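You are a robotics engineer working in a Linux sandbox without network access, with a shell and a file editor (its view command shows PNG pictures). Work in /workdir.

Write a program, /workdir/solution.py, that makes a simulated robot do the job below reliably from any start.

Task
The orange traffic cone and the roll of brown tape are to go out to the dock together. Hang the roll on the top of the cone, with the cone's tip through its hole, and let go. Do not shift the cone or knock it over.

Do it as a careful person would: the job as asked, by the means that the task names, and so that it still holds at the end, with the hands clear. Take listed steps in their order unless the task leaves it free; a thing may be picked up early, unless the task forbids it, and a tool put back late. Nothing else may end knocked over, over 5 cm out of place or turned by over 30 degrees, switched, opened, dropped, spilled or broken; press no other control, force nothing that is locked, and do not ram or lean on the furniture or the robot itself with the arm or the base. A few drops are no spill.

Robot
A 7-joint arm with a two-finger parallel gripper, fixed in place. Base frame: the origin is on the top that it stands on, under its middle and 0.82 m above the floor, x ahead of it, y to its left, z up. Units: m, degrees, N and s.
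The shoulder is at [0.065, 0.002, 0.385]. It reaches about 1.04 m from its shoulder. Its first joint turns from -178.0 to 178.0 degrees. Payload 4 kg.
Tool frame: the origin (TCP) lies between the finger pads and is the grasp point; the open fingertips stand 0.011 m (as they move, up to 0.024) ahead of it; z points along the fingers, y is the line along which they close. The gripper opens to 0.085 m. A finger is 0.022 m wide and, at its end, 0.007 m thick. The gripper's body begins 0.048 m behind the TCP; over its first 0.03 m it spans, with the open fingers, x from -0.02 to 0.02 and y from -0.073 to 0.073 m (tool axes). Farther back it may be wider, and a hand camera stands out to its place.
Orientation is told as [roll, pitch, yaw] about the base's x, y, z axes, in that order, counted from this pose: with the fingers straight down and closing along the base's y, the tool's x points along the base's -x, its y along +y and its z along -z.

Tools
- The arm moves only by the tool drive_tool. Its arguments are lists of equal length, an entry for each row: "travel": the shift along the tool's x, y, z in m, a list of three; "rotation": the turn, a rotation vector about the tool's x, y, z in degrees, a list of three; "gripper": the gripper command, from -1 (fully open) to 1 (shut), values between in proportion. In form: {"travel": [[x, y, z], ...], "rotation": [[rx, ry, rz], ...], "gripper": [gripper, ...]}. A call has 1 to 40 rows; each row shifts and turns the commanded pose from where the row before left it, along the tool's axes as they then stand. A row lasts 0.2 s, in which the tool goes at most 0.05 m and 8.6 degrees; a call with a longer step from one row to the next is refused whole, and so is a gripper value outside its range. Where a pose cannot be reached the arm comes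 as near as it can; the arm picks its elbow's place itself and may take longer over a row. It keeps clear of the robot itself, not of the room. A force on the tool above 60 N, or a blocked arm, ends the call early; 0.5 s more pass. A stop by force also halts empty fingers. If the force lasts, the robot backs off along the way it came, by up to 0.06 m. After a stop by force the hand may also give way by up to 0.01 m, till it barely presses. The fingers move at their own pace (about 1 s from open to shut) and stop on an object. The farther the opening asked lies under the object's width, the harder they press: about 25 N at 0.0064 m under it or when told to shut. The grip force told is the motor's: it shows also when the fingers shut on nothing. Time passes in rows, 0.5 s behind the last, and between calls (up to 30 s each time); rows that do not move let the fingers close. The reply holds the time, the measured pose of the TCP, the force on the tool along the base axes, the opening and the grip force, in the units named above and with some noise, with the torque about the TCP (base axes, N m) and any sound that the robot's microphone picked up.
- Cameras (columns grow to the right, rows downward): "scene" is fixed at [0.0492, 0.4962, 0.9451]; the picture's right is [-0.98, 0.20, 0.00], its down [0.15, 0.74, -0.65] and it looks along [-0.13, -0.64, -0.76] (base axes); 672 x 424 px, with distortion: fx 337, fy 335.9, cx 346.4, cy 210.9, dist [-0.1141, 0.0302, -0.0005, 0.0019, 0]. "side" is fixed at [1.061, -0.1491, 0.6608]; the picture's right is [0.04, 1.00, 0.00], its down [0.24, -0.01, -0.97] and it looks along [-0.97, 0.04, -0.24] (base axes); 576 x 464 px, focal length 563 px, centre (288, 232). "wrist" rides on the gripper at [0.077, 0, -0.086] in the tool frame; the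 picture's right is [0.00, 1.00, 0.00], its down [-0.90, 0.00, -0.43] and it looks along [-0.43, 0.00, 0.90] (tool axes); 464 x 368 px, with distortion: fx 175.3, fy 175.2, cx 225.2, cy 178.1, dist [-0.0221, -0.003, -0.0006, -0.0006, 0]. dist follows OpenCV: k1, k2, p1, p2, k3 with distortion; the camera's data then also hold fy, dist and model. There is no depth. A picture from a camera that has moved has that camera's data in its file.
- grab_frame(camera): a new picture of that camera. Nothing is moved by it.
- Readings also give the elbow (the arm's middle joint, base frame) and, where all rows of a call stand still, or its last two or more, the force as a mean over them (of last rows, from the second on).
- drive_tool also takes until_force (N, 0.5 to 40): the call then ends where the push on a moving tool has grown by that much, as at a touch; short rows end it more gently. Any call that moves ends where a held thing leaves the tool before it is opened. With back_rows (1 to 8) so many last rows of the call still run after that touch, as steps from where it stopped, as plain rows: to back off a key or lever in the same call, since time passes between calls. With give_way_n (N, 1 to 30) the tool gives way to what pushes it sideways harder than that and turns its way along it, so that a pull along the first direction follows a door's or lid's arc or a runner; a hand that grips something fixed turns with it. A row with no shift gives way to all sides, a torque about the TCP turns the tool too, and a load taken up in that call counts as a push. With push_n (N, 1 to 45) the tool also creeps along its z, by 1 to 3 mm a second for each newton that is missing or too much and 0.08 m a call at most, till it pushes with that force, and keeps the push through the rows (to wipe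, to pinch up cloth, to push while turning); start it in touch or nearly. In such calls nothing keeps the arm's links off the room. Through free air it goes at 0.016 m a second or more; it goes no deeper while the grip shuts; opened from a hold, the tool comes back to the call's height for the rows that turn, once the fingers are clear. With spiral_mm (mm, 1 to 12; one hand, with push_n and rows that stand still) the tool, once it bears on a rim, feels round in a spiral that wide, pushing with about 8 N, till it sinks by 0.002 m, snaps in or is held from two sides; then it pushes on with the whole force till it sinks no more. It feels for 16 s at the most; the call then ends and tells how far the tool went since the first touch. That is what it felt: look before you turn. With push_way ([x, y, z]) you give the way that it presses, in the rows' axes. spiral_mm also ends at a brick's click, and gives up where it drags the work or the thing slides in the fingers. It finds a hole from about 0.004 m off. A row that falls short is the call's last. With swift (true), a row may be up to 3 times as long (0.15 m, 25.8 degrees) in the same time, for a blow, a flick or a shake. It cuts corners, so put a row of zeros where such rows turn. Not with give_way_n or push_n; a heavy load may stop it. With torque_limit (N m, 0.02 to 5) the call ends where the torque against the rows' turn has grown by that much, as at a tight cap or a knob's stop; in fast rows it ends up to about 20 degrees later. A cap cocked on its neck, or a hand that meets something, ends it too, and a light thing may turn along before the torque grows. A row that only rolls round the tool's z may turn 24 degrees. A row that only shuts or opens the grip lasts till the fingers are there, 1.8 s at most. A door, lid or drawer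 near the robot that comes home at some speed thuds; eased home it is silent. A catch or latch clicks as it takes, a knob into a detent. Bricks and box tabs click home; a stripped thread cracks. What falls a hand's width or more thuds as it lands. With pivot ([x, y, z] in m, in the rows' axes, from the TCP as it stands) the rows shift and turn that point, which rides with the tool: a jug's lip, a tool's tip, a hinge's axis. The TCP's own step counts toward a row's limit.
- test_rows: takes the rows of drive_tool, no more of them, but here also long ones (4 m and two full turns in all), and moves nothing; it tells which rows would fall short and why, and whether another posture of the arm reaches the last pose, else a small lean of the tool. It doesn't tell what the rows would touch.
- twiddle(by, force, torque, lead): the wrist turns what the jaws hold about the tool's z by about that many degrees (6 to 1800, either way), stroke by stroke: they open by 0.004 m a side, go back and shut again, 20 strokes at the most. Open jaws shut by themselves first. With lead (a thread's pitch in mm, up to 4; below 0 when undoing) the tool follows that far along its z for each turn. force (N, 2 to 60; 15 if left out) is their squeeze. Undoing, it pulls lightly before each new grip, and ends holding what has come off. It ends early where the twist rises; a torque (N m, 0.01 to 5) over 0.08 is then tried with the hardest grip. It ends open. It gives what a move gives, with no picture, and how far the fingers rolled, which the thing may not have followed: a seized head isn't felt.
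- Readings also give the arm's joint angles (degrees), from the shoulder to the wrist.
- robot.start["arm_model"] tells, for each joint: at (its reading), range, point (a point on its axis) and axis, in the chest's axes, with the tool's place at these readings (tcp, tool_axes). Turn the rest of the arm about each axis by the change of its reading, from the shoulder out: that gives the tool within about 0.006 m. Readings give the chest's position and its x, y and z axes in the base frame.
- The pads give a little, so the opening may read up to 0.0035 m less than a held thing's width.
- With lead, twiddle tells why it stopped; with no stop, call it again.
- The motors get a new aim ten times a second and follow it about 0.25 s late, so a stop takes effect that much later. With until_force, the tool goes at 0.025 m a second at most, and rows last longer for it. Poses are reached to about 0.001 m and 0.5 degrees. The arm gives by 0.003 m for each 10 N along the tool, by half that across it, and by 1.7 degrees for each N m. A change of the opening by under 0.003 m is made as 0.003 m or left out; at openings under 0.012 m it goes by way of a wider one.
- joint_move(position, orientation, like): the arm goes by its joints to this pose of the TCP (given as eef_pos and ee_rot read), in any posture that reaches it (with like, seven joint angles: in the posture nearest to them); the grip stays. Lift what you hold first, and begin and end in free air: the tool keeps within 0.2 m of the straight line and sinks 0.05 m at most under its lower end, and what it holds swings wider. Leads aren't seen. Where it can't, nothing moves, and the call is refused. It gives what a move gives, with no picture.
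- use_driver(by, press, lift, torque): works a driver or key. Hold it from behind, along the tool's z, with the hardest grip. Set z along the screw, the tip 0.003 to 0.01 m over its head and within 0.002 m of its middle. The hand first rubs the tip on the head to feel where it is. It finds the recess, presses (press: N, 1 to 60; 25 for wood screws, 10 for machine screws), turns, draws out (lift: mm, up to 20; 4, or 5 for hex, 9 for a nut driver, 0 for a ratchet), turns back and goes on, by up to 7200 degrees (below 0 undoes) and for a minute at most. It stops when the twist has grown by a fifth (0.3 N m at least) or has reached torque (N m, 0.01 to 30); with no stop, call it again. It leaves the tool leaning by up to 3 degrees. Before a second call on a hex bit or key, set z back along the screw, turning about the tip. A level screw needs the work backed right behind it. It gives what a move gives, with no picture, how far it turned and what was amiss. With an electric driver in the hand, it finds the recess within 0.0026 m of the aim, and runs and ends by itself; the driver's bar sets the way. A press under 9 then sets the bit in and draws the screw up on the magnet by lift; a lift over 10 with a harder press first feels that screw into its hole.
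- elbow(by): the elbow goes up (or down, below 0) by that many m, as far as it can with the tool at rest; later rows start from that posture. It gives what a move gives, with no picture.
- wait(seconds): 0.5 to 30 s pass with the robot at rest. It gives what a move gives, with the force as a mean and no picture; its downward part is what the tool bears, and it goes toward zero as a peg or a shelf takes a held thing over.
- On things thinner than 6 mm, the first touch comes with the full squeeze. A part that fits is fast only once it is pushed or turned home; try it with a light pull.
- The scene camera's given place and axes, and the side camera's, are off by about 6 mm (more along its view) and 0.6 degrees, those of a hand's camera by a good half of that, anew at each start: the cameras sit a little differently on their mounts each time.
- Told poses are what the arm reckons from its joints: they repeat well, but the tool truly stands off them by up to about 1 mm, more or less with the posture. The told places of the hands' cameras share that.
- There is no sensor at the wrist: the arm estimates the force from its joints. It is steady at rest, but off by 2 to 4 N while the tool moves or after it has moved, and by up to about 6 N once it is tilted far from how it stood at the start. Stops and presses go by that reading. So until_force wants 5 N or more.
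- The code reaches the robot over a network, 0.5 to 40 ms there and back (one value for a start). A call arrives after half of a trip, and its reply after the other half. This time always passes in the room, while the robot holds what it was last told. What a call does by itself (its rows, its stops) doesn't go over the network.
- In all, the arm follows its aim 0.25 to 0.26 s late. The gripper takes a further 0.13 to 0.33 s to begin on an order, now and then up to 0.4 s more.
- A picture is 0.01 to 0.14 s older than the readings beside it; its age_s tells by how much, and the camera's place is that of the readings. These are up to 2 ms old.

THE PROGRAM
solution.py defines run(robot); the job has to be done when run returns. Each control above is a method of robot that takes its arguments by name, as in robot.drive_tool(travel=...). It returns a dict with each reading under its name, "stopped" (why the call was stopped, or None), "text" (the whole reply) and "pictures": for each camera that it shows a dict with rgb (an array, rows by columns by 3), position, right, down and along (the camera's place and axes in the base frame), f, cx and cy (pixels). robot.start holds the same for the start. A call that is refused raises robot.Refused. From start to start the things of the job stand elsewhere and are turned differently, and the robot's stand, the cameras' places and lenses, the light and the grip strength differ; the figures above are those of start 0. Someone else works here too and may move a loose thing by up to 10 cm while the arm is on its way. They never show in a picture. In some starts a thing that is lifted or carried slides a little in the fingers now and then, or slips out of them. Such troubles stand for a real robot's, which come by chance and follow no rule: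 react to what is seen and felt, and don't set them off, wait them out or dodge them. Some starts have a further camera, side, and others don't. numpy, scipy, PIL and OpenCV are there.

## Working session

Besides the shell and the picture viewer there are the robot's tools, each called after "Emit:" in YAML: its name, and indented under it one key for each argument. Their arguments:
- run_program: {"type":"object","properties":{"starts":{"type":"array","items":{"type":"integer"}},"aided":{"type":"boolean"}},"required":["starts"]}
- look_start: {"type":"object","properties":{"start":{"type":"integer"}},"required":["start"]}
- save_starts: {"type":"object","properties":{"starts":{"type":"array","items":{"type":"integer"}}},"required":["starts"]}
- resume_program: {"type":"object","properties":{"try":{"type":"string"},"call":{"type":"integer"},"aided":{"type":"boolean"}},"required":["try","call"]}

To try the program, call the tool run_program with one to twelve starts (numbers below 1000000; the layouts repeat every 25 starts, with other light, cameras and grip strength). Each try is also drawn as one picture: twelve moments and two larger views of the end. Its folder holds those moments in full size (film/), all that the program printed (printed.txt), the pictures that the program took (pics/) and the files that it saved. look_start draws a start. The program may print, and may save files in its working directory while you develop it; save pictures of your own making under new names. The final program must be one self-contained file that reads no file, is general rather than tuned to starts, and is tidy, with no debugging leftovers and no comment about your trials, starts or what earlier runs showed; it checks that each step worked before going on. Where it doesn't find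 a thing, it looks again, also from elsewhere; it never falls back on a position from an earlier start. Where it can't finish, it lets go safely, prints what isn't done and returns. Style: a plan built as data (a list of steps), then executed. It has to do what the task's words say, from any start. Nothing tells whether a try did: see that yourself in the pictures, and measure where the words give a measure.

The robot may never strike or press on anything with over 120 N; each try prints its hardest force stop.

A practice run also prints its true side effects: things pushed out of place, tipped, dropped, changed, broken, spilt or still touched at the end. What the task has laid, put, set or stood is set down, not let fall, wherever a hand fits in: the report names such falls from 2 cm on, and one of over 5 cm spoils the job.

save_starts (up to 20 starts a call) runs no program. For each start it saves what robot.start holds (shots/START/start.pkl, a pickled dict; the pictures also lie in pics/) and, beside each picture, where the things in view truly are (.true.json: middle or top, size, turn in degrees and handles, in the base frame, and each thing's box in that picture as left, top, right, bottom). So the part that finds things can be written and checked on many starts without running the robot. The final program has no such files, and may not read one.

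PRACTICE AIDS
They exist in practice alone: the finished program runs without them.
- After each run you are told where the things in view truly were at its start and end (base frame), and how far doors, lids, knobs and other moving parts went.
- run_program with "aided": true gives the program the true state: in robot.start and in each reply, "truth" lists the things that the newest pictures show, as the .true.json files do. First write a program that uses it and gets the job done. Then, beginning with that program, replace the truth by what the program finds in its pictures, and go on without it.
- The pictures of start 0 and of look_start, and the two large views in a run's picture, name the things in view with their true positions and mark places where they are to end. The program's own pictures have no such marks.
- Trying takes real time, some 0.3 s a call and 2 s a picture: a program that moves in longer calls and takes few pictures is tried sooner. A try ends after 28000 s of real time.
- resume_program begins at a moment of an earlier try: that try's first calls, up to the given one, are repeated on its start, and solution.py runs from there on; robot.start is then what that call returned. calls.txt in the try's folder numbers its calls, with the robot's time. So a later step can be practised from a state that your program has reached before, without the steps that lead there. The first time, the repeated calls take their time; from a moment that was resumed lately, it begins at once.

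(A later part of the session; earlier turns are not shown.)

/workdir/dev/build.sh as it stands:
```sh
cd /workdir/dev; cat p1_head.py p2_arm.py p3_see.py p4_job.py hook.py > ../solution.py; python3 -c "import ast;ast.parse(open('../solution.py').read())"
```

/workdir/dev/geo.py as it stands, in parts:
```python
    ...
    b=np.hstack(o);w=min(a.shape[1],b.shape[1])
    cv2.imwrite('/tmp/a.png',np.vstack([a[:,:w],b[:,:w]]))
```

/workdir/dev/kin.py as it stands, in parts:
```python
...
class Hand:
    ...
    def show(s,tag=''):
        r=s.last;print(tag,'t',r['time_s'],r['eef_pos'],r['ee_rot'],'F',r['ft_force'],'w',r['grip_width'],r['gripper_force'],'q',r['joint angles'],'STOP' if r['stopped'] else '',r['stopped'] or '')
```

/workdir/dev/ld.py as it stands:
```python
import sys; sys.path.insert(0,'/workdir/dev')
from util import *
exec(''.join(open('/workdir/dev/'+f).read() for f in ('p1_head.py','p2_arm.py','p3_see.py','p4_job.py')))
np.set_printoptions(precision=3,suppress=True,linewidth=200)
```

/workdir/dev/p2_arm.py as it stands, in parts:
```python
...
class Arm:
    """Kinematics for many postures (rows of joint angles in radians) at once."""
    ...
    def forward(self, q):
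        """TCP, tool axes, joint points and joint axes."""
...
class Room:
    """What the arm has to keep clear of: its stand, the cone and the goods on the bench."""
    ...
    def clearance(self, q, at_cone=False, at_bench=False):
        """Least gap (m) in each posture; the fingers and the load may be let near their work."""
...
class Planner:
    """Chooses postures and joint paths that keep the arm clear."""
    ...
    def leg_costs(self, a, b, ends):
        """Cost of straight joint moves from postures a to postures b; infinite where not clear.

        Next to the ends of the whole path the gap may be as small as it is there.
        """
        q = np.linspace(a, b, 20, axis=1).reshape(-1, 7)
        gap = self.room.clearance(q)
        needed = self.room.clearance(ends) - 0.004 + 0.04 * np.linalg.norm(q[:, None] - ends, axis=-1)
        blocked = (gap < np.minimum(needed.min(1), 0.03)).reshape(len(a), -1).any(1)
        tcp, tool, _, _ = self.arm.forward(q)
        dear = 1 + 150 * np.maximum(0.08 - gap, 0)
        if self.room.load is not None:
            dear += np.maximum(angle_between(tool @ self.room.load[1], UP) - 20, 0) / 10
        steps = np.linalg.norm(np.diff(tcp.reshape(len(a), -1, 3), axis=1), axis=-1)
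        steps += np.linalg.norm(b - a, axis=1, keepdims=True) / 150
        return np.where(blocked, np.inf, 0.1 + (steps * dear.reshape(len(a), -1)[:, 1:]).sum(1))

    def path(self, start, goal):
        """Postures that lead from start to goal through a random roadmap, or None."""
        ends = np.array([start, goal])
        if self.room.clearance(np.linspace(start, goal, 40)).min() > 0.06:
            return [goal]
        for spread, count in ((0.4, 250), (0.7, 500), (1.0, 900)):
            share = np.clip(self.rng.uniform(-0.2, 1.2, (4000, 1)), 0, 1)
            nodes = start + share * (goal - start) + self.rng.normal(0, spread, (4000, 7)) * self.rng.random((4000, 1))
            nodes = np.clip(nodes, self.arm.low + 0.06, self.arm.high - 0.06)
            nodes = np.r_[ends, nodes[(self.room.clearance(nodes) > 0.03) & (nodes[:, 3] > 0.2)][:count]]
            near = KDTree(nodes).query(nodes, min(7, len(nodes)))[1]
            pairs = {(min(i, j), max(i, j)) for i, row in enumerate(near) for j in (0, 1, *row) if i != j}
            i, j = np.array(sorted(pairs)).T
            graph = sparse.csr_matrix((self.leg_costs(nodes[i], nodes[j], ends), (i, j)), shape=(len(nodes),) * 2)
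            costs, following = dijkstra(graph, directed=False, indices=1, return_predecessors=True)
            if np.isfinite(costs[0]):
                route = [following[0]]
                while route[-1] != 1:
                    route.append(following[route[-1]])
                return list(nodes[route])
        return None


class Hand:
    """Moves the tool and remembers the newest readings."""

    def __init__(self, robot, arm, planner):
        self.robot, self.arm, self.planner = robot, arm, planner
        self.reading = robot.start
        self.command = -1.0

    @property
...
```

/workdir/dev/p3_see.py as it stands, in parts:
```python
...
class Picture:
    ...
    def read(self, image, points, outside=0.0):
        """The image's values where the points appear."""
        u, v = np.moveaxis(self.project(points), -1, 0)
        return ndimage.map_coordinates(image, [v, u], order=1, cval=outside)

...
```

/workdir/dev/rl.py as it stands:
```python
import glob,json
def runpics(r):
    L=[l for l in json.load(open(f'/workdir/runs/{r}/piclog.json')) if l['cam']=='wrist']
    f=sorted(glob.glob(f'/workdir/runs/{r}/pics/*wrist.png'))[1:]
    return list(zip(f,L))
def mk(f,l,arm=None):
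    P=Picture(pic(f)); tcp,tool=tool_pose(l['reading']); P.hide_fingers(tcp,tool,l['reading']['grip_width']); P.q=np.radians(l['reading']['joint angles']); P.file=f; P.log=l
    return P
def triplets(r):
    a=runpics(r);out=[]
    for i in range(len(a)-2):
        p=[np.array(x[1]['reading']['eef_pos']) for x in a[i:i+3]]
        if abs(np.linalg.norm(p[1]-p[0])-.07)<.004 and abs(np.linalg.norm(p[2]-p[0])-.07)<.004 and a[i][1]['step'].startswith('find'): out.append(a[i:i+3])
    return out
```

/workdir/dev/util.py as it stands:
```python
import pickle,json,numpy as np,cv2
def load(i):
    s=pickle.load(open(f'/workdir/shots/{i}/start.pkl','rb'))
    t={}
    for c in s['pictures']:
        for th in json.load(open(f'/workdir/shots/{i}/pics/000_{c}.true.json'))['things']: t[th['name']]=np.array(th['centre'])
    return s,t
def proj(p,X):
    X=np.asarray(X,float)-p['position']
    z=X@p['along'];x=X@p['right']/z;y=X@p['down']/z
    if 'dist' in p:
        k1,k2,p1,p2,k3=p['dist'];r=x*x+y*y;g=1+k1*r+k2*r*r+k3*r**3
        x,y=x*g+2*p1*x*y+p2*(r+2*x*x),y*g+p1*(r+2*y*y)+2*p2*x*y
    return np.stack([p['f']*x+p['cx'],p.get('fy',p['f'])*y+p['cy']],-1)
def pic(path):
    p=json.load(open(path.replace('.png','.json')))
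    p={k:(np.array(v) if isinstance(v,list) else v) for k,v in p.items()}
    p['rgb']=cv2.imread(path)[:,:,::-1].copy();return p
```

```bash
cd /workdir/dev && python3 - <<'E'
s=open('p2_arm.py').read()
a=s.index('    def path(self, start, goal):');b=s.index('class Hand:')
s=s[:a]+'''    def cheapest(self, nodes, pairs):
        """The cheapest route from the first posture to the last along the paired ones, or None."""
        i, j = np.array(sorted({(min(pair), max(pair)) for pair in pairs if pair[0] != pair[1]})).T
        last = len(nodes) - 1
        graph = sparse.csr_matrix((self.leg_costs(nodes[i], nodes[j], nodes[[0, last]]), (i, j)), (last + 1, last + 1))
        costs, following = dijkstra(graph, directed=False, indices=last, return_predecessors=True)
        if not np.isfinite(costs[0]):
            return None
        route = [0]
        while route[-1] != last:
            route.append(following[route[-1]])
        return nodes[route]

    def path(self, start, goal):
        """Postures that lead from start to goal through a random roadmap, or None."""
        if self.room.clearance(np.linspace(start, goal, 40)).min() > 0.06:
            return [goal]
        for spread, count in ((0.4, 300), (0.7, 600), (1.0, 1200)):
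            share = np.clip(self.rng.uniform(-0.2, 1.2, (5000, 1)), 0, 1)
            nodes = start + share * (goal - start) + self.rng.normal(0, spread, (5000, 7)) * self.rng.random((5000, 1))
            nodes = np.clip(nodes, self.arm.low + 0.06, self.arm.high - 0.06)
            nodes = np.r_[[start], nodes[(self.room.clearance(nodes) > 0.03) & (nodes[:, 3] > 0.2)][:count], [goal]]
            near = KDTree(nodes).query(nodes, min(7, len(nodes)))[1]
            route = self.cheapest(nodes, [(i, j) for i, row in enumerate(near) for j in (0, len(nodes) - 1, *row)])
            if route is not None:
                return self.shortened(self.shortened(route))[1:]
        return None

    def shortened(self, route):
        nodes = np.r_[np.linspace(route[:-1], route[1:], 3, endpoint=False, axis=1).reshape(-1, 7), route[-1:]]
        shorter = self.cheapest(nodes, [(i, j) for i in range(len(nodes)) for j in range(i)])
        return route if shorter is None else shorter


'''+s[b:]
s=s.replace("- 0.004 + 0.04 * np.linalg.norm(q[:, None] - ends, axis=-1)","- 0.006 + 0.1 * np.linalg.norm(q[:, None] - ends, axis=-1)")
s=s.replace("q = np.linspace(a, b, 20, axis=1)","q = np.linspace(a, b, 24, axis=1)")
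open('p2_arm.py','w').write(s)
E
cat > /tmp/q.py <<'E'
exec(open('/workdir/dev/ld.py').read())
import time
s,t=load(11)
arm=Arm(s);room=Room(arm);pl=Planner(arm,room);room.cone=np.r_[t['traffic cone'][:2],0]
for k in range(5):
    t0=time.time();rt=pl.path(arm.home,np.radians([70,25,0,55,0,70,90]));print(time.time()-t0)
    q=arm.home
    for g in rt: print('   ',np.degrees(g).round(),arm.forward(g)[0],room.clearance(np.linspace(q,g,40)).min().round(3));q=g
E
python3 /tmp/q.py; sh build.sh
```

```text
2.156235933303833
    [172.  33.  59.  42. -23. 105.  56.] [[-0.369  0.323  0.567]] -0.033
    [172.  24.  37.  30. -26. 109.  58.] [[-0.436  0.17   0.671]] 0.051
    [172.  12.  16.  19. -28. 111.  63.] [[-0.385  0.021  0.828]] 0.03
    [172.   9.  18.  20. -25. 108.  66.] [[-0.371  0.043  0.853]] 0.03
    [148. -19.  16.  21.  -9.  91.  74.] [[-0.057  0.147  1.083]] 0.034
    [ 39.  -6.  36.  55. -12.  59. 103.] [[0.56  0.054 0.914]] 0.084
    [ 40.  13.  31.  60. -11.  62. 106.] [[0.648 0.193 0.685]] 0.07
    [60. 28.  2. 55. -5. 67. 95.] [[0.384 0.583 0.528]] 0.081
    [70. 25.  0. 55.  0. 70. 90.] [[0.278 0.604 0.553]] 0.047
2.157383441925049
    [172.  36.  67.  64. -10. 114.  59.] [[-0.185  0.3    0.489]] -0.033
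    [172.   9.   3.  58. -31. 114.  56.] [[-0.297 -0.081  0.649]] 0.03
    [159.  -6.  -2.  49. -48. 114.  54.] [[-0.219 -0.131  0.816]] 0.035
    [138. -25.  13.  30. -32.  99.  65.] [[-0.086  0.028  1.021]] 0.061
    [104. -30.  26.  40. -20.  87.  82.] [[0.118 0.158 1.031]] 0.083
    [ 53.  -5.  34.  73. -19.  71. 106.] [[0.47  0.229 0.702]] 0.082
    [ 45.  25.  26.  62. -27.  61. 109.] [[0.611 0.38  0.548]] 0.062
    [70. 25.  0. 55.  0. 70. 90.] [[0.278 0.604 0.553]] 0.047
2.0183680057525635
    [172.  35.  61.  33.  -1. 114.  90.] [[-0.286  0.357  0.629]] -0.033
    [172.  20.  26.  26. -28. 113.  84.] [[-0.425  0.085  0.718]] 0.039
    [172. -45.  24.  12. -28. 111.  95.] [[ 0.227 -0.031  1.019]] 0.03
    [ 70. -12.  75.  13.   4. 114.  72.] [[ 0.352 -0.136  0.931]] 0.1
    [ 35.  25.  72.  26.  26. 114.  23.] [[ 0.417 -0.17   0.824]] 0.062
    [64. 30.  0. 49.  2. 70. 75.] [[0.371 0.603 0.542]] 0.084
    [70. 25.  0. 55.  0. 70. 90.] [[0.278 0.604 0.553]] 0.047
2.1902456283569336
    [172.  32.  61.  52.  -9. 108.  77.] [[-0.256  0.343  0.543]] -0.033
    [172.   7.  -9.  58.  12.  98.  64.] [[-0.359  0.068  0.65 ]] 0.03
    [143.  -8. -27.  61.   4.  91.  86.] [[-0.309  0.064  0.734]] 0.04
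    [120. -19.  -7.  41. -10.  70.  94.] [[-0.179  0.184  1.061]] 0.084
    [111. -19.   6.  38. -10.  71.  96.] [[-0.042  0.258  1.084]] 0.092
    [ 50.  -9.  31.  40.   5. 100.  94.] [[0.407 0.056 0.855]] 0.088
    [39. 14. 27. 32. -8. 88. 86.] [[0.57  0.21  0.796]] 0.067
    [55. 24. 11. 42. -5. 77. 87.] [[0.475 0.496 0.65 ]] 0.081
    [70. 25.  0. 55.  0. 70. 90.] [[0.278 0.604 0.553]] 0.047
4.253648281097412
    [172.  32.  52.  54.  21. 114. 118.] [[-0.162  0.347  0.592]] -0.033
    [172.   9.  10.  58.  19. 114. 104.] [[-0.244  0.186  0.627]] 0.03
    [161.  -8. -19.  62.   9.  93. 130.] [[-0.298  0.031  0.731]] 0.034
    [128. -21. -21.  63. -17.  64. 133.] [[-0.322  0.067  0.91 ]] 0.09
    [100. -24.  -8.  62. -38.  45. 122.] [[-0.195  0.225  1.073]] 0.088
    [ 64. -21.  10.  68. -51.  32. 110.] [[0.192 0.327 1.104]] 0.078
    [ 49.  -7.  22.  80. -34.  44. 108.] [[0.473 0.329 0.792]] 0.077
    [ 51.  24.  10.  59. -35.  60. 101.] [[0.441 0.567 0.603]] 0.061
    [70. 25.  0. 55.  0. 70. 90.] [[0.278 0.604 0.553]] 0.047
```

Emit:
run_program:
  starts: [11,13,0,12,2,5]
  aided: true

```text
start 11: the program ran to its end; ended at 114 s after 87 calls; force stops 0; side effects: none; picture: runs/013_start11/film.png
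truly, at the start (base frame, m): tape roll middle [0.309, 0.643, 0.024], turned -119.0 degrees; traffic cone middle [0.223, 0.215, 0.23], turned -103.0 degrees
truly, at the end (base frame, m): tape roll middle [0.225, 0.213, 0.43], turned -62.0 degrees; traffic cone middle [0.223, 0.215, 0.23], turned -103.0 degrees
   27 survey 1.5889 [0.3078 0.6401 0.024 ] [0. 0. 1.] true [0.309 0.643 0.024] 0
   27 grasp [ 0.6638 -0.7479  0.    ] 1 20.0 [ 0.0442 34.0305  2.7834] [ 85.6851  53.2494  29.8318  80.0611 -25.0487  34.6578 -10.1347] 
lift the roll: the roll slipped out of the fingers
   51 survey 1.5603 [0.2659 0.6318 0.024 ] [0. 0. 1.] true [0.271 0.633 0.024] 0
   51 grasp [-0.0594 -0.9982  0.    ] 1 30.0 [ 0.0458 29.7632  1.6543] [  83.8244   56.3063   -4.1526   71.6967   40.0521   58.9486 -112.8759] 
   65 place [ 0.6428 -0.766   0.    ] [ 0.0801 23.5235  0.3496] [ 94.6615 -45.5475   2.4888 106.6822  20.4704  93.3019 -43.8653] 
Done: the roll hangs on the cone.

start 13: the program ran to its end; ended at 60 s after 47 calls; force stops 0; side effects: none; picture: runs/013_start13/film.png
truly, at the start (base frame, m): tape roll middle [0.054, -0.286, 0.024], turned 69.0 degrees; traffic cone middle [0.417, 0.311, 0.23], turned 110.0 degrees
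truly, at the end (base frame, m): tape roll middle [0.42, 0.31, 0.43], turned 22.0 degrees; traffic cone middle [0.417, 0.311, 0.23], turned 110.0 degrees
   14 survey 1.5747 [ 0.0554 -0.2865  0.024 ] [0. 0. 1.] true [ 0.054 -0.286  0.024] 0
   14 grasp [ 0.8942  0.4476 -0.    ] 1 30.0 [ 0.0585 16.0872  1.1795] [-101.0196   48.7092  -39.0906  109.6747   31.6449   66.6379  158.9128] 
   27 roll share 0.63/1 w 0.0231 [ 0.0581 -0.2848  0.1244] tilt 1 ERR [ 1.1  0.2 -0.6] true tilt 0
   27 place [ 0.866 -0.5    0.   ] [ 0.0805 29.4702  0.368 ] [-53.7617   8.4837 -70.8766  81.9961 -18.8882  80.4649  52.1299] 
Done: the roll hangs on the cone.

start 0: the program ran to its end; ended at 67 s after 52 calls; force stops 0; side effects: none; picture: runs/013_start0/film.png
truly, at the start (base frame, m): tape roll middle [0.036, 0.255, 0.024], turned 81.0 degrees; traffic cone middle [0.131, -0.396, 0.23], turned 1.0 degrees
truly, at the end (base frame, m): tape roll middle [0.129, -0.397, 0.43], turned -134.0 degrees; traffic cone middle [0.131, -0.396, 0.23], turned 1.0 degrees
   15 survey 1.4982 [0.0407 0.2517 0.024 ] [0. 0. 1.] true [0.036 0.255 0.024] 0
   15 grasp [0.0594 0.9982 0.    ] 1 30.0 [ 0.0162 15.3897  5.2311] [ 35.0834  42.6458 -39.113  129.0668  -6.8848  25.7298 114.8473] 
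   30 place [-0.766  -0.6428  0.    ] [ 0.0655 29.8833  0.4578] [-11.0143 -31.2498  71.8452  82.7596   7.7143  87.1167  41.2309] 
   40 roll share 0.62/50 w 0.0232 [ 0.1252 -0.3938  0.5047] tilt 1 ERR [-0.8  3.2  0.7] true tilt 6
Done: the roll hangs on the cone.

start 12: the program crashed; ended at 48 s after 39 calls; force stops 0; side effects: table tape is still touched; picture: runs/013_start12/film.png
truly, at the start (base frame, m): tape roll middle [0.87, 0.104, 0.024], turned -133.0 degrees; traffic cone middle [0.535, 0.126, 0.23], turned -170.0 degrees
truly, at the end (base frame, m): tape roll middle [0.536, 0.019, 0.534], turned -98.0 degrees; traffic cone middle [0.535, 0.126, 0.23], turned -170.0 degrees
   14 survey 1.5875 [0.8797 0.0965 0.024 ] [0. 0. 1.] true [0.87  0.104 0.024] 0
   14 grasp [ 0.2009 -0.9796  0.    ] 1 30.0 [ 0.0464 17.6073  1.8252] [ -9.4307  70.1452 -34.0252  47.4362  38.0197  40.0309  -7.3456] 
straddle its wall: the roll has moved
   21 grasp [-0.8348  0.5506  0.    ] -1 42.0 [ 0.0375 18.3602  3.7196] [ -6.9119  69.977  -21.3234  51.0803 -24.4907  39.9976  76.0925] 
   34 place [-0.9848 -0.1736  0.    ] [ 0.078  20.6777  0.2425] [-46.0486  19.6692 -30.0332  71.4968 -32.9111  96.3223 102.6898] 
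Traceback (most recent call last):
  File "solution.py", line 1194, in run
    def run(robot): _run(_Spy(robot))
                    ~~~~^^^^^^^^^^^^^
  File "solution.py", line 1123, in run
    step.action(job)
    ~~~~~~~~~~~^^^^^
  File "solution.py", line 1189, in g
    _Spy.step = name; return f(job)
                             ~^^^^^
  File "solution.py", line 1032, in sight_cone
    self.note('cone', guess, place, agreeing, fit_cone.last)  # DEV
                                              ^^^^^^^^^^^^^
AttributeError: 'function' object has no attribute 'last'

start 2: the program ran to its end; ended at 221 s after 155 calls; force stops 0; side effects: none; picture: runs/013_start2/film.png
truly, at the start (base frame, m): tape roll middle [0.677, 0.129, 0.024], turned 175.0 degrees; traffic cone middle [0.329, 0.021, 0.23], turned 147.0 degrees
truly, at the end (base frame, m): tape roll middle [0.327, 0.019, 0.429], turned -119.0 degrees; traffic cone middle [0.329, 0.021, 0.23], turned 147.0 degrees
   14 survey 1.576 [0.6814 0.128  0.024 ] [0. 0. 1.] true [0.677 0.129 0.024] 0
   14 grasp [0.3158 0.9488 0.    ] -1 30.0 [ 0.0585 38.6512  0.6626] [ 53.6866  59.9662  53.5961  89.6979 -51.4905  29.3139  -4.6072] 
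straddle its wall: the roll has moved
   21 grasp [0.0594 0.9982 0.    ] -1 30.0 [ 0.0701 34.3583  0.0334] [ 52.084   59.7487  45.6343  81.1009 -46.4925  28.7494   0.4074] 
   28 roll share 0.59/1 w 0.0485 [0.7158 0.2168 0.0242] tilt 0 ERR [-1.2 -0.2  0.2] true tilt 0
   33 place [-0.6428  0.766   0.    ] [ 0.08   23.891   0.3623] [ 23.6082 -43.7124  15.3296 105.3853   2.3964  87.8765  25.5353] 
   39 roll share 0.65/1 w 0.0228 [ 0.2369 -0.0378  0.5535] tilt 8 ERR [-10.1   9.2  17.5] true tilt 5
thread the tip through the hole: the roll caught on the tip
   42 place [-0.5    0.866  0.   ] [ 0.0692 27.0731  0.0532] [ 17.6255 -41.2119   0.4338 109.3081   9.3016  86.581   12.4463] 
   48 roll share 0.00/50 w 0.0228 NONE ERR [0.326 0.023 0.502] true tilt 5
thread the tip through the hole: the roll cannot be made out in the fingers
   69 survey 1.6151 [0.715  0.2227 0.024 ] [0. 0. 1.] true [0.718 0.219 0.024] 0
   69 grasp [ 0.5506  0.8348 -0.    ] -1 30.0 [ 0.0796 22.721   0.1261] [ 46.8445  65.6027  36.2944  57.7213  -6.9015  48.8451 -63.1705] 
   77 roll share 0.62/1 w 0.0485 [0.7158 0.2203 0.0238] tilt 1 ERR [-2.2  1.3 -0.2] true tilt 0
   82 place [-0.5    0.866  0.   ] [ 0.0796 22.7825  0.373 ] [ 55.854  -45.813    2.8463 106.2195  19.3792  94.2175 -22.5351] 
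   88 roll share 0.56/1 w 0.0223 [ 0.2205 -0.0138  0.554 ] tilt 8 ERR [-8.5 12.2 19. ] true tilt 4
thread the tip through the hole: the roll caught on the tip
   91 place [-0.5    0.866  0.   ] [ 0.0752 20.4652  0.0605] [ 56.8912 -41.9719   2.5015 109.6645  24.3848  96.5348 -19.475 ] 
   100 roll share 0.00/50 w 0.0223 NONE ERR [0.327 0.025 0.469] true tilt 5
thread the tip through the hole: the roll cannot be made out in the fingers
   122 survey 1.6341 [0.7222 0.224  0.024 ] [0. 0. 1.] true [0.719 0.221 0.024] 0
   122 grasp [-0.8942 -0.4476  0.    ] 1 30.0 [ 0.0776 22.2588  0.1826] [ 44.967   65.1751  32.4336  56.8019   0.9203  63.6363 -93.4076] 
   135 place [-0.1736 -0.9848  0.    ] [ 0.0813 23.2073  0.3683] [ 47.2303 -47.4867   3.6786 107.2438  21.0804  93.3971 -42.3324] 
Done: the roll hangs on the cone.

start 5: the program ran to its end; ended at 149 s after 108 calls; force stops 0; side effects: none; picture: runs/013_start5/film.png
truly, at the start (base frame, m): tape roll middle [0.73, 0.12, 0.024], turned 22.0 degrees; traffic cone middle [0.306, 0.017, 0.23], turned -64.0 degrees
truly, at the end (base frame, m): tape roll middle [0.306, 0.015, 0.43], turned 76.0 degrees; traffic cone middle [0.306, 0.017, 0.23], turned -64.0 degrees
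   14 survey 1.5949 [0.7244 0.1193 0.024 ] [0. 0. 1.] true [0.73  0.12  0.024] 0
   14 grasp [-0.8942 -0.4476  0.    ] 1 30.0 [ 0.0605 29.7217  0.3558] [ 47.269   65.3494  52.1578  71.7356 -20.3243  52.9126 -71.9336] 
   21 roll share 0.00/44 w 0.0484 NONE ERR [0.747 0.214 0.024] true tilt 0
straddle its wall: the roll is not where it was
   33 survey 1.5967 [0.7523 0.2231 0.024 ] [0. 0. 1.] true [0.747 0.214 0.024] 0
   33 grasp [-0.7479 -0.6638  0.    ] 1 30.0 [ 0.0671 25.0954  0.1157] [ 49.2083  67.1225  48.4862  62.486  -18.2283  53.1801 -66.8631] 
   46 place [-0.1736 -0.9848  0.    ] [ 0.0762 22.1294  0.3787] [ 38.5165 -48.1037  -0.6993 106.808   17.2746  94.8443 -39.8528] 
   52 roll share 0.34/49 w 0.0229 NONE ERR [0.195 0.031 0.535] true tilt 5
sight the cone's tip: the roll cannot be made out in the fingers
   74 survey 1.6405 [0.7542 0.2208 0.024 ] [0. 0. 1.] true [0.742 0.215 0.024] 0
   74 grasp [-0.7479 -0.6638  0.    ] 1 30.0 [ 0.066  25.0038  0.2081] [ 48.818   67.1179  48.2747  62.3029 -18.0475  53.12   -66.7604] 
   88 place [-0.1736 -0.9848  0.    ] [ 0.0785 21.8051  0.3738] [ 37.5164 -47.5213   0.2177 106.1449  16.4597  95.1949 -38.1359] 
Done: the roll hangs on the cone.
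```

```bash
cd /workdir && cat runs/013_start2/notes.txt | cut -c1-170 | grep -v -e grasp -e place -e survey; echo; cat runs/013_start5/notes.txt | cut -c1-170| grep -v -e grasp -e place -e survey; cat > dev/show.py <<'E'
exec(open('/workdir/dev/ld.py').read());exec(open('/workdir/dev/rl.py').read())
def tile(r,k,scale=1.0,maps=False):
    f,l=runpics(r)[k];P=mk(f,l);im=pic(f)['rgb'][...,::-1].copy()
    if maps: im=(np.dstack([P.hidden*.5,P.brown,P.orange])*255).astype(np.uint8)
    im=cv2.resize(im,None,fx=scale,fy=scale,interpolation=cv2.INTER_CUBIC)
    cv2.putText(im,f'{r} {k} {l["step"][:8]}',(4,14),0,.5,(0,255,255));return im
def idx(r,step): return [k for k,(f,l) in enumerate(runpics(r)) if l['step'].startswith(step)]
def sheet(ims,cols,out='/tmp/a.png'):
    while len(ims)%cols: ims.append(ims[0]*0)
    cv2.imwrite(out,np.vstack([np.hstack(ims[i:i+cols]) for i in range(0,len(ims),cols)]))
E
python3 - <<'E'
exec(open('/workdir/dev/show.py').read())
r='013_start2';L=[(r,idx(r,'sight')[0]),(r,idx(r,'sight')[2])]+[(r,k) for k in idx(r,'thread')[:3]]
r='013_start5';L+=[(r,idx(r,'stra')[0]),(r,idx(r,'sight')[0])]
r='013_start12';L+=[(r,idx(r,'sight')[0])]
print(L)
sheet([tile(*x) for x in L]+[tile(*x,maps=True) for x in L],4)
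E
```

```text
   3 0s coarse cone 1.3976 [0.336 0.014 0.   ] 
   6 0s coarse roll 1.3052 [0.686 0.126 0.024] 
   18 23s roll share 0.76/1 w 0.0485 [0.6741 0.1302 0.0259] tilt 2 ERR [-2.9  1.2  1.9] true tilt 0
   20 26s roll share 0.97/1 w 0.0485 [0.7155 0.2171 0.024 ] tilt 0 ERR [-1.5  0.1 -0. ] true tilt 0
   24 31s roll share 0.80/1 w 0.0485 [0.7145 0.2171 0.0242] tilt 2 ERR [-2.5  0.1  0.2] true tilt 0
   26 35s roll share 0.79/1 w 0.0485 [0.7148 0.2164 0.0243] tilt 1 ERR [-2.2 -0.6  0.3] true tilt 0
   28 37s roll share 0.59/1 w 0.0485 [0.7158 0.2168 0.0242] tilt 0 ERR [-1.2 -0.2  0.2] true tilt 0
   33 43s roll share 0.78/1 w 0.0228 [0.7148 0.2186 0.1252] tilt 2 ERR [-2.2 -0.4 -0.8] true tilt 0
   39 53s roll share 0.65/1 w 0.0228 [ 0.2369 -0.0378  0.5535] tilt 8 ERR [-10.1   9.2  17.5] true tilt 5
   39 53s cone [0.332 0.022 0.   ] [0.3272 0.0192 0.    ] 67 [-0.3444  0.0837] ERR [-1.8 -1.8]
   41 57s lowered 0.502 [-0.0002  0.0001  0.0076] [-1.1 -0.2 -1.5] stopped in row 6: the force on the tool changed by as much as was asked; the commanded pose now lies on
   45 62s roll share 0.88/1 w 0.0228 [ 0.2368 -0.0491  0.5208] tilt 16 ERR [-2.2 -0.1  0.8] true tilt 15
   45 62s cone [0.3272 0.0192 0.    ] [0.3271 0.0201 0.    ] 91 [-0.5632  0.1674] ERR [-1.9 -0.9]
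   47 66s lowered 0.502 [-0.0008 -0.0003  0.0006] [-0.5  0.9  0.1] None 
   48 66s roll share 0.00/50 w 0.0228 NONE ERR [0.326 0.023 0.502] true tilt 5
   62 89s coarse roll 1.0982 [0.714 0.224 0.024] 
   73 106s roll share 0.73/1 w 0.0485 [0.715  0.2204 0.0233] tilt 1 ERR [-3.   1.4 -0.7] true tilt 0
   75 110s roll share 0.79/1 w 0.0485 [0.7157 0.2201 0.0243] tilt 1 ERR [-2.3  1.1  0.3] true tilt 0
   77 112s roll share 0.62/1 w 0.0485 [0.7158 0.2203 0.0238] tilt 1 ERR [-2.2  1.3 -0.2] true tilt 0
   82 118s roll share 0.76/1 w 0.0223 [0.7158 0.2229 0.1245] tilt 2 ERR [-1.2  0.9 -0.5] true tilt 0
   88 128s roll share 0.56/1 w 0.0223 [ 0.2205 -0.0138  0.554 ] tilt 8 ERR [-8.5 12.2 19. ] true tilt 4
   88 128s cone [0.3271 0.0201 0.    ] [0.3264 0.0203 0.    ] 68 [-0.329   0.0992] ERR [-2.6 -0.7]
   90 131s lowered 0.502 [-0.001   0.0005  0.0088] [-0.7  0.9 -1.4] stopped in row 6: the force on the tool changed by as much as was asked; the commanded pose now lies o
   94 138s roll share 0.96/1 w 0.0223 [ 0.2376 -0.0508  0.521 ] tilt 16 ERR [-1.4 -0.8  1. ] true tilt 16
   94 138s cone [0.3304 0.0203 0.    ] [0.3273 0.0201 0.    ] 91 [-0.5042  0.1025] ERR [-1.7 -0.9]
   96 141s lowered 0.502 [-0.0001 -0.     -0.0005] [ 0.1 -0.7 -0.7] None 
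   97 141s roll share 0.89/1 w 0.0223 [0.3258 0.0231 0.5017] tilt 6 ERR [-2.2 -0.9  0.7] true tilt 6
   97 141s cone [0.3268 0.0204 0.    ] 46 [-0.1405  0.1583] ERR [-2.2 -0.6]
   99 145s lowered 0.47 [ 0.0001 -0.0002  0.    ] [-1.3  0.5 -1.2] None 
   100 145s roll share 0.00/50 w 0.0223 NONE ERR [0.327 0.025 0.469] true tilt 5
   115 168s coarse roll 1.0758 [0.714 0.224 0.024] 
   126 184s roll share 1.00/1 w 0.048 [0.7188 0.2236 0.0229] tilt 1 ERR [-0.2  2.6 -1.1] true tilt 0
   128 188s roll share 1.00/1 w 0.048 [0.7186 0.2236 0.0245] tilt 1 ERR [-0.4  2.6  0.5] true tilt 0
   130 191s roll share 1.00/1 w 0.048 [0.7183 0.2236 0.0243] tilt 1 ERR [-0.7  2.6  0.3] true tilt 0
   135 196s roll share 1.00/1 w 0.0209 [0.7182 0.2236 0.125 ] tilt 0 ERR [-0.8  1.6  0. ] true tilt 1
   140 205s roll share 0.87/1 w 0.0209 [0.2174 0.0291 0.5345] tilt 7 ERR [-1.6  0.1  0.5] true tilt 6
   140 205s cone [0.3308 0.0204 0.    ] [0.3271 0.0215 0.    ] 73 [-0.4961  0.1026] ERR [-1.9  0.5]
   142 209s lowered 0.502 [-0.     -0.0004  0.    ] [ 0.8 -0.4 -1.3] None 
   143 209s roll share 0.76/1 w 0.0209 [0.3266 0.0174 0.5019] tilt 7 ERR [-1.4 -0.6 -0.1] true tilt 6
   143 209s cone [0.3266 0.0208 0.    ] 48 [-0.1167  0.1166] ERR [-2.4 -0.2]
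   145 212s lowered 0.47 [ 0.0009  0.0009 -0.0002] [-0.7  0.1 -1.2] None 
   146 212s roll share 0.76/1 w 0.0209 [0.3269 0.0176 0.4701] tilt 5 ERR [-2.1 -0.4  0.1] true tilt 5
   146 212s cone [0.3266 0.0203 0.    ] 51 [-0.1519  0.19  ] ERR [-2.4 -0.7]
   149 215s lowered 0.4479 [-0.0002  0.0004 -0.0005] [-0.3 -0.3 -0.8] None roll-cone [-1. -4.] z 0.447 tilt 5 cone [0.329 0.021] 0
   151 217s open [-0.4 -0.7  0.8] 0.0252 roll-cone [-2. -2.] z 0.429 tilt 5 cone [0.329 0.021] 0
   154 220s roll share 1.00/1 w 0.0252 [0.3245 0.0185 0.4296] tilt 1 ERR [-2.5 -0.5  0.6] true tilt 5

   3 0s coarse cone 1.2027 [0.301 0.021 0.   ] 
   6 0s coarse roll 1.517 [0.728 0.126 0.024] 
   19 23s roll share 1.00/1 w 0.0484 [0.7317 0.1262 0.019 ] tilt 0 ERR [ 1.7  6.2 -5. ] true tilt 0
   21 27s roll share 0.00/44 w 0.0484 NONE ERR [0.747 0.214 0.024] true tilt 0
   26 33s coarse roll 0.8538 [0.749 0.217 0.024] 
   37 48s roll share 1.00/1 w 0.0484 [0.7471 0.2193 0.0239] tilt 1 ERR [ 0.1  5.3 -0.1] true tilt 0
   39 51s roll share 0.95/1 w 0.0484 [0.7475 0.2183 0.0249] tilt 0 ERR [0.5 4.3 0.9] true tilt 0
   41 54s roll share 0.95/1 w 0.0484 [0.7473 0.2181 0.0235] tilt 1 ERR [ 0.3  4.1 -0.5] true tilt 0
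   46 61s roll share 0.93/1 w 0.0229 [0.7435 0.22   0.1236] tilt 1 ERR [-0.5  4.   0.6] true tilt 0
   52 71s roll share 0.34/49 w 0.0229 NONE ERR [0.195 0.031 0.535] true tilt 5
   66 93s coarse roll 1.0235 [0.742 0.217 0.024] 
   79 114s roll share 1.00/1 w 0.0484 [0.7428 0.2204 0.0236] tilt 1 ERR [ 0.8  5.4 -0.4] true tilt 0
   81 118s roll share 0.97/1 w 0.0484 [0.7425 0.2197 0.024 ] tilt 1 ERR [ 0.5  4.7 -0. ] true tilt 0
   83 120s roll share 0.94/1 w 0.0484 [0.7423 0.2189 0.0241] tilt 0 ERR [0.3 3.9 0.1] true tilt 0
   88 125s roll share 0.89/1 w 0.0231 [0.7394 0.2211 0.1253] tilt 1 ERR [-0.6  4.1  0.3] true tilt 0
   93 134s roll share 0.89/1 w 0.0231 [0.191  0.0319 0.5349] tilt 7 ERR [-3.   0.9 -0.1] true tilt 5
   93 134s cone [0.305 0.021 0.   ] [0.3024 0.0199 0.    ] 77 [-0.5733  0.2204] ERR [-3.6  2.9]
   95 138s lowered 0.502 [-0.0009  0.0002  0.0002] [ 0.2  1.3 -1.1] None 
   96 138s roll share 0.84/1 w 0.0231 [0.3009 0.0165 0.5022] tilt 5 ERR [-3.1  1.5  0.2] true tilt 5
   96 138s cone [0.3029 0.0186 0.    ] 46 [0.0105 0.1818] ERR [-3.1  1.6]
   98 141s lowered 0.47 [-0.0004  0.0003  0.0003] [-1.9  1.3 -0.7] None 
   99 141s roll share 0.79/1 w 0.0231 [0.3018 0.0153 0.4704] tilt 6 ERR [-3.2  1.3  0.4] true tilt 6
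   99 141s cone [0.3027 0.0182 0.    ] 47 [-0.1008  0.1146] ERR [-3.3  1.2]
   102 144s lowered 0.4477 [ 0.0005 -0.0013 -0.0008] [-0.6  4.2 -1.4] None roll-cone [-1. -5.] z 0.447 tilt 6 cone [0.306 0.017] 0
   104 145s open [-1.1  2.   0.8] 0.0275 roll-cone [ 0. -2.] z 0.429 tilt 5 cone [0.306 0.017] 0
   107 148s roll share 0.95/1 w 0.0275 [0.3022 0.0163 0.4306] tilt 3 ERR [-3.8  1.3  0.6] true tilt 5
[('013_start2', 11), ('013_start2', 22), ('013_start2', 13), ('013_start2', 24), ('013_start2', 25), ('013_start5', 6), ('013_start5', 15), ('013_start12', 11)]
```

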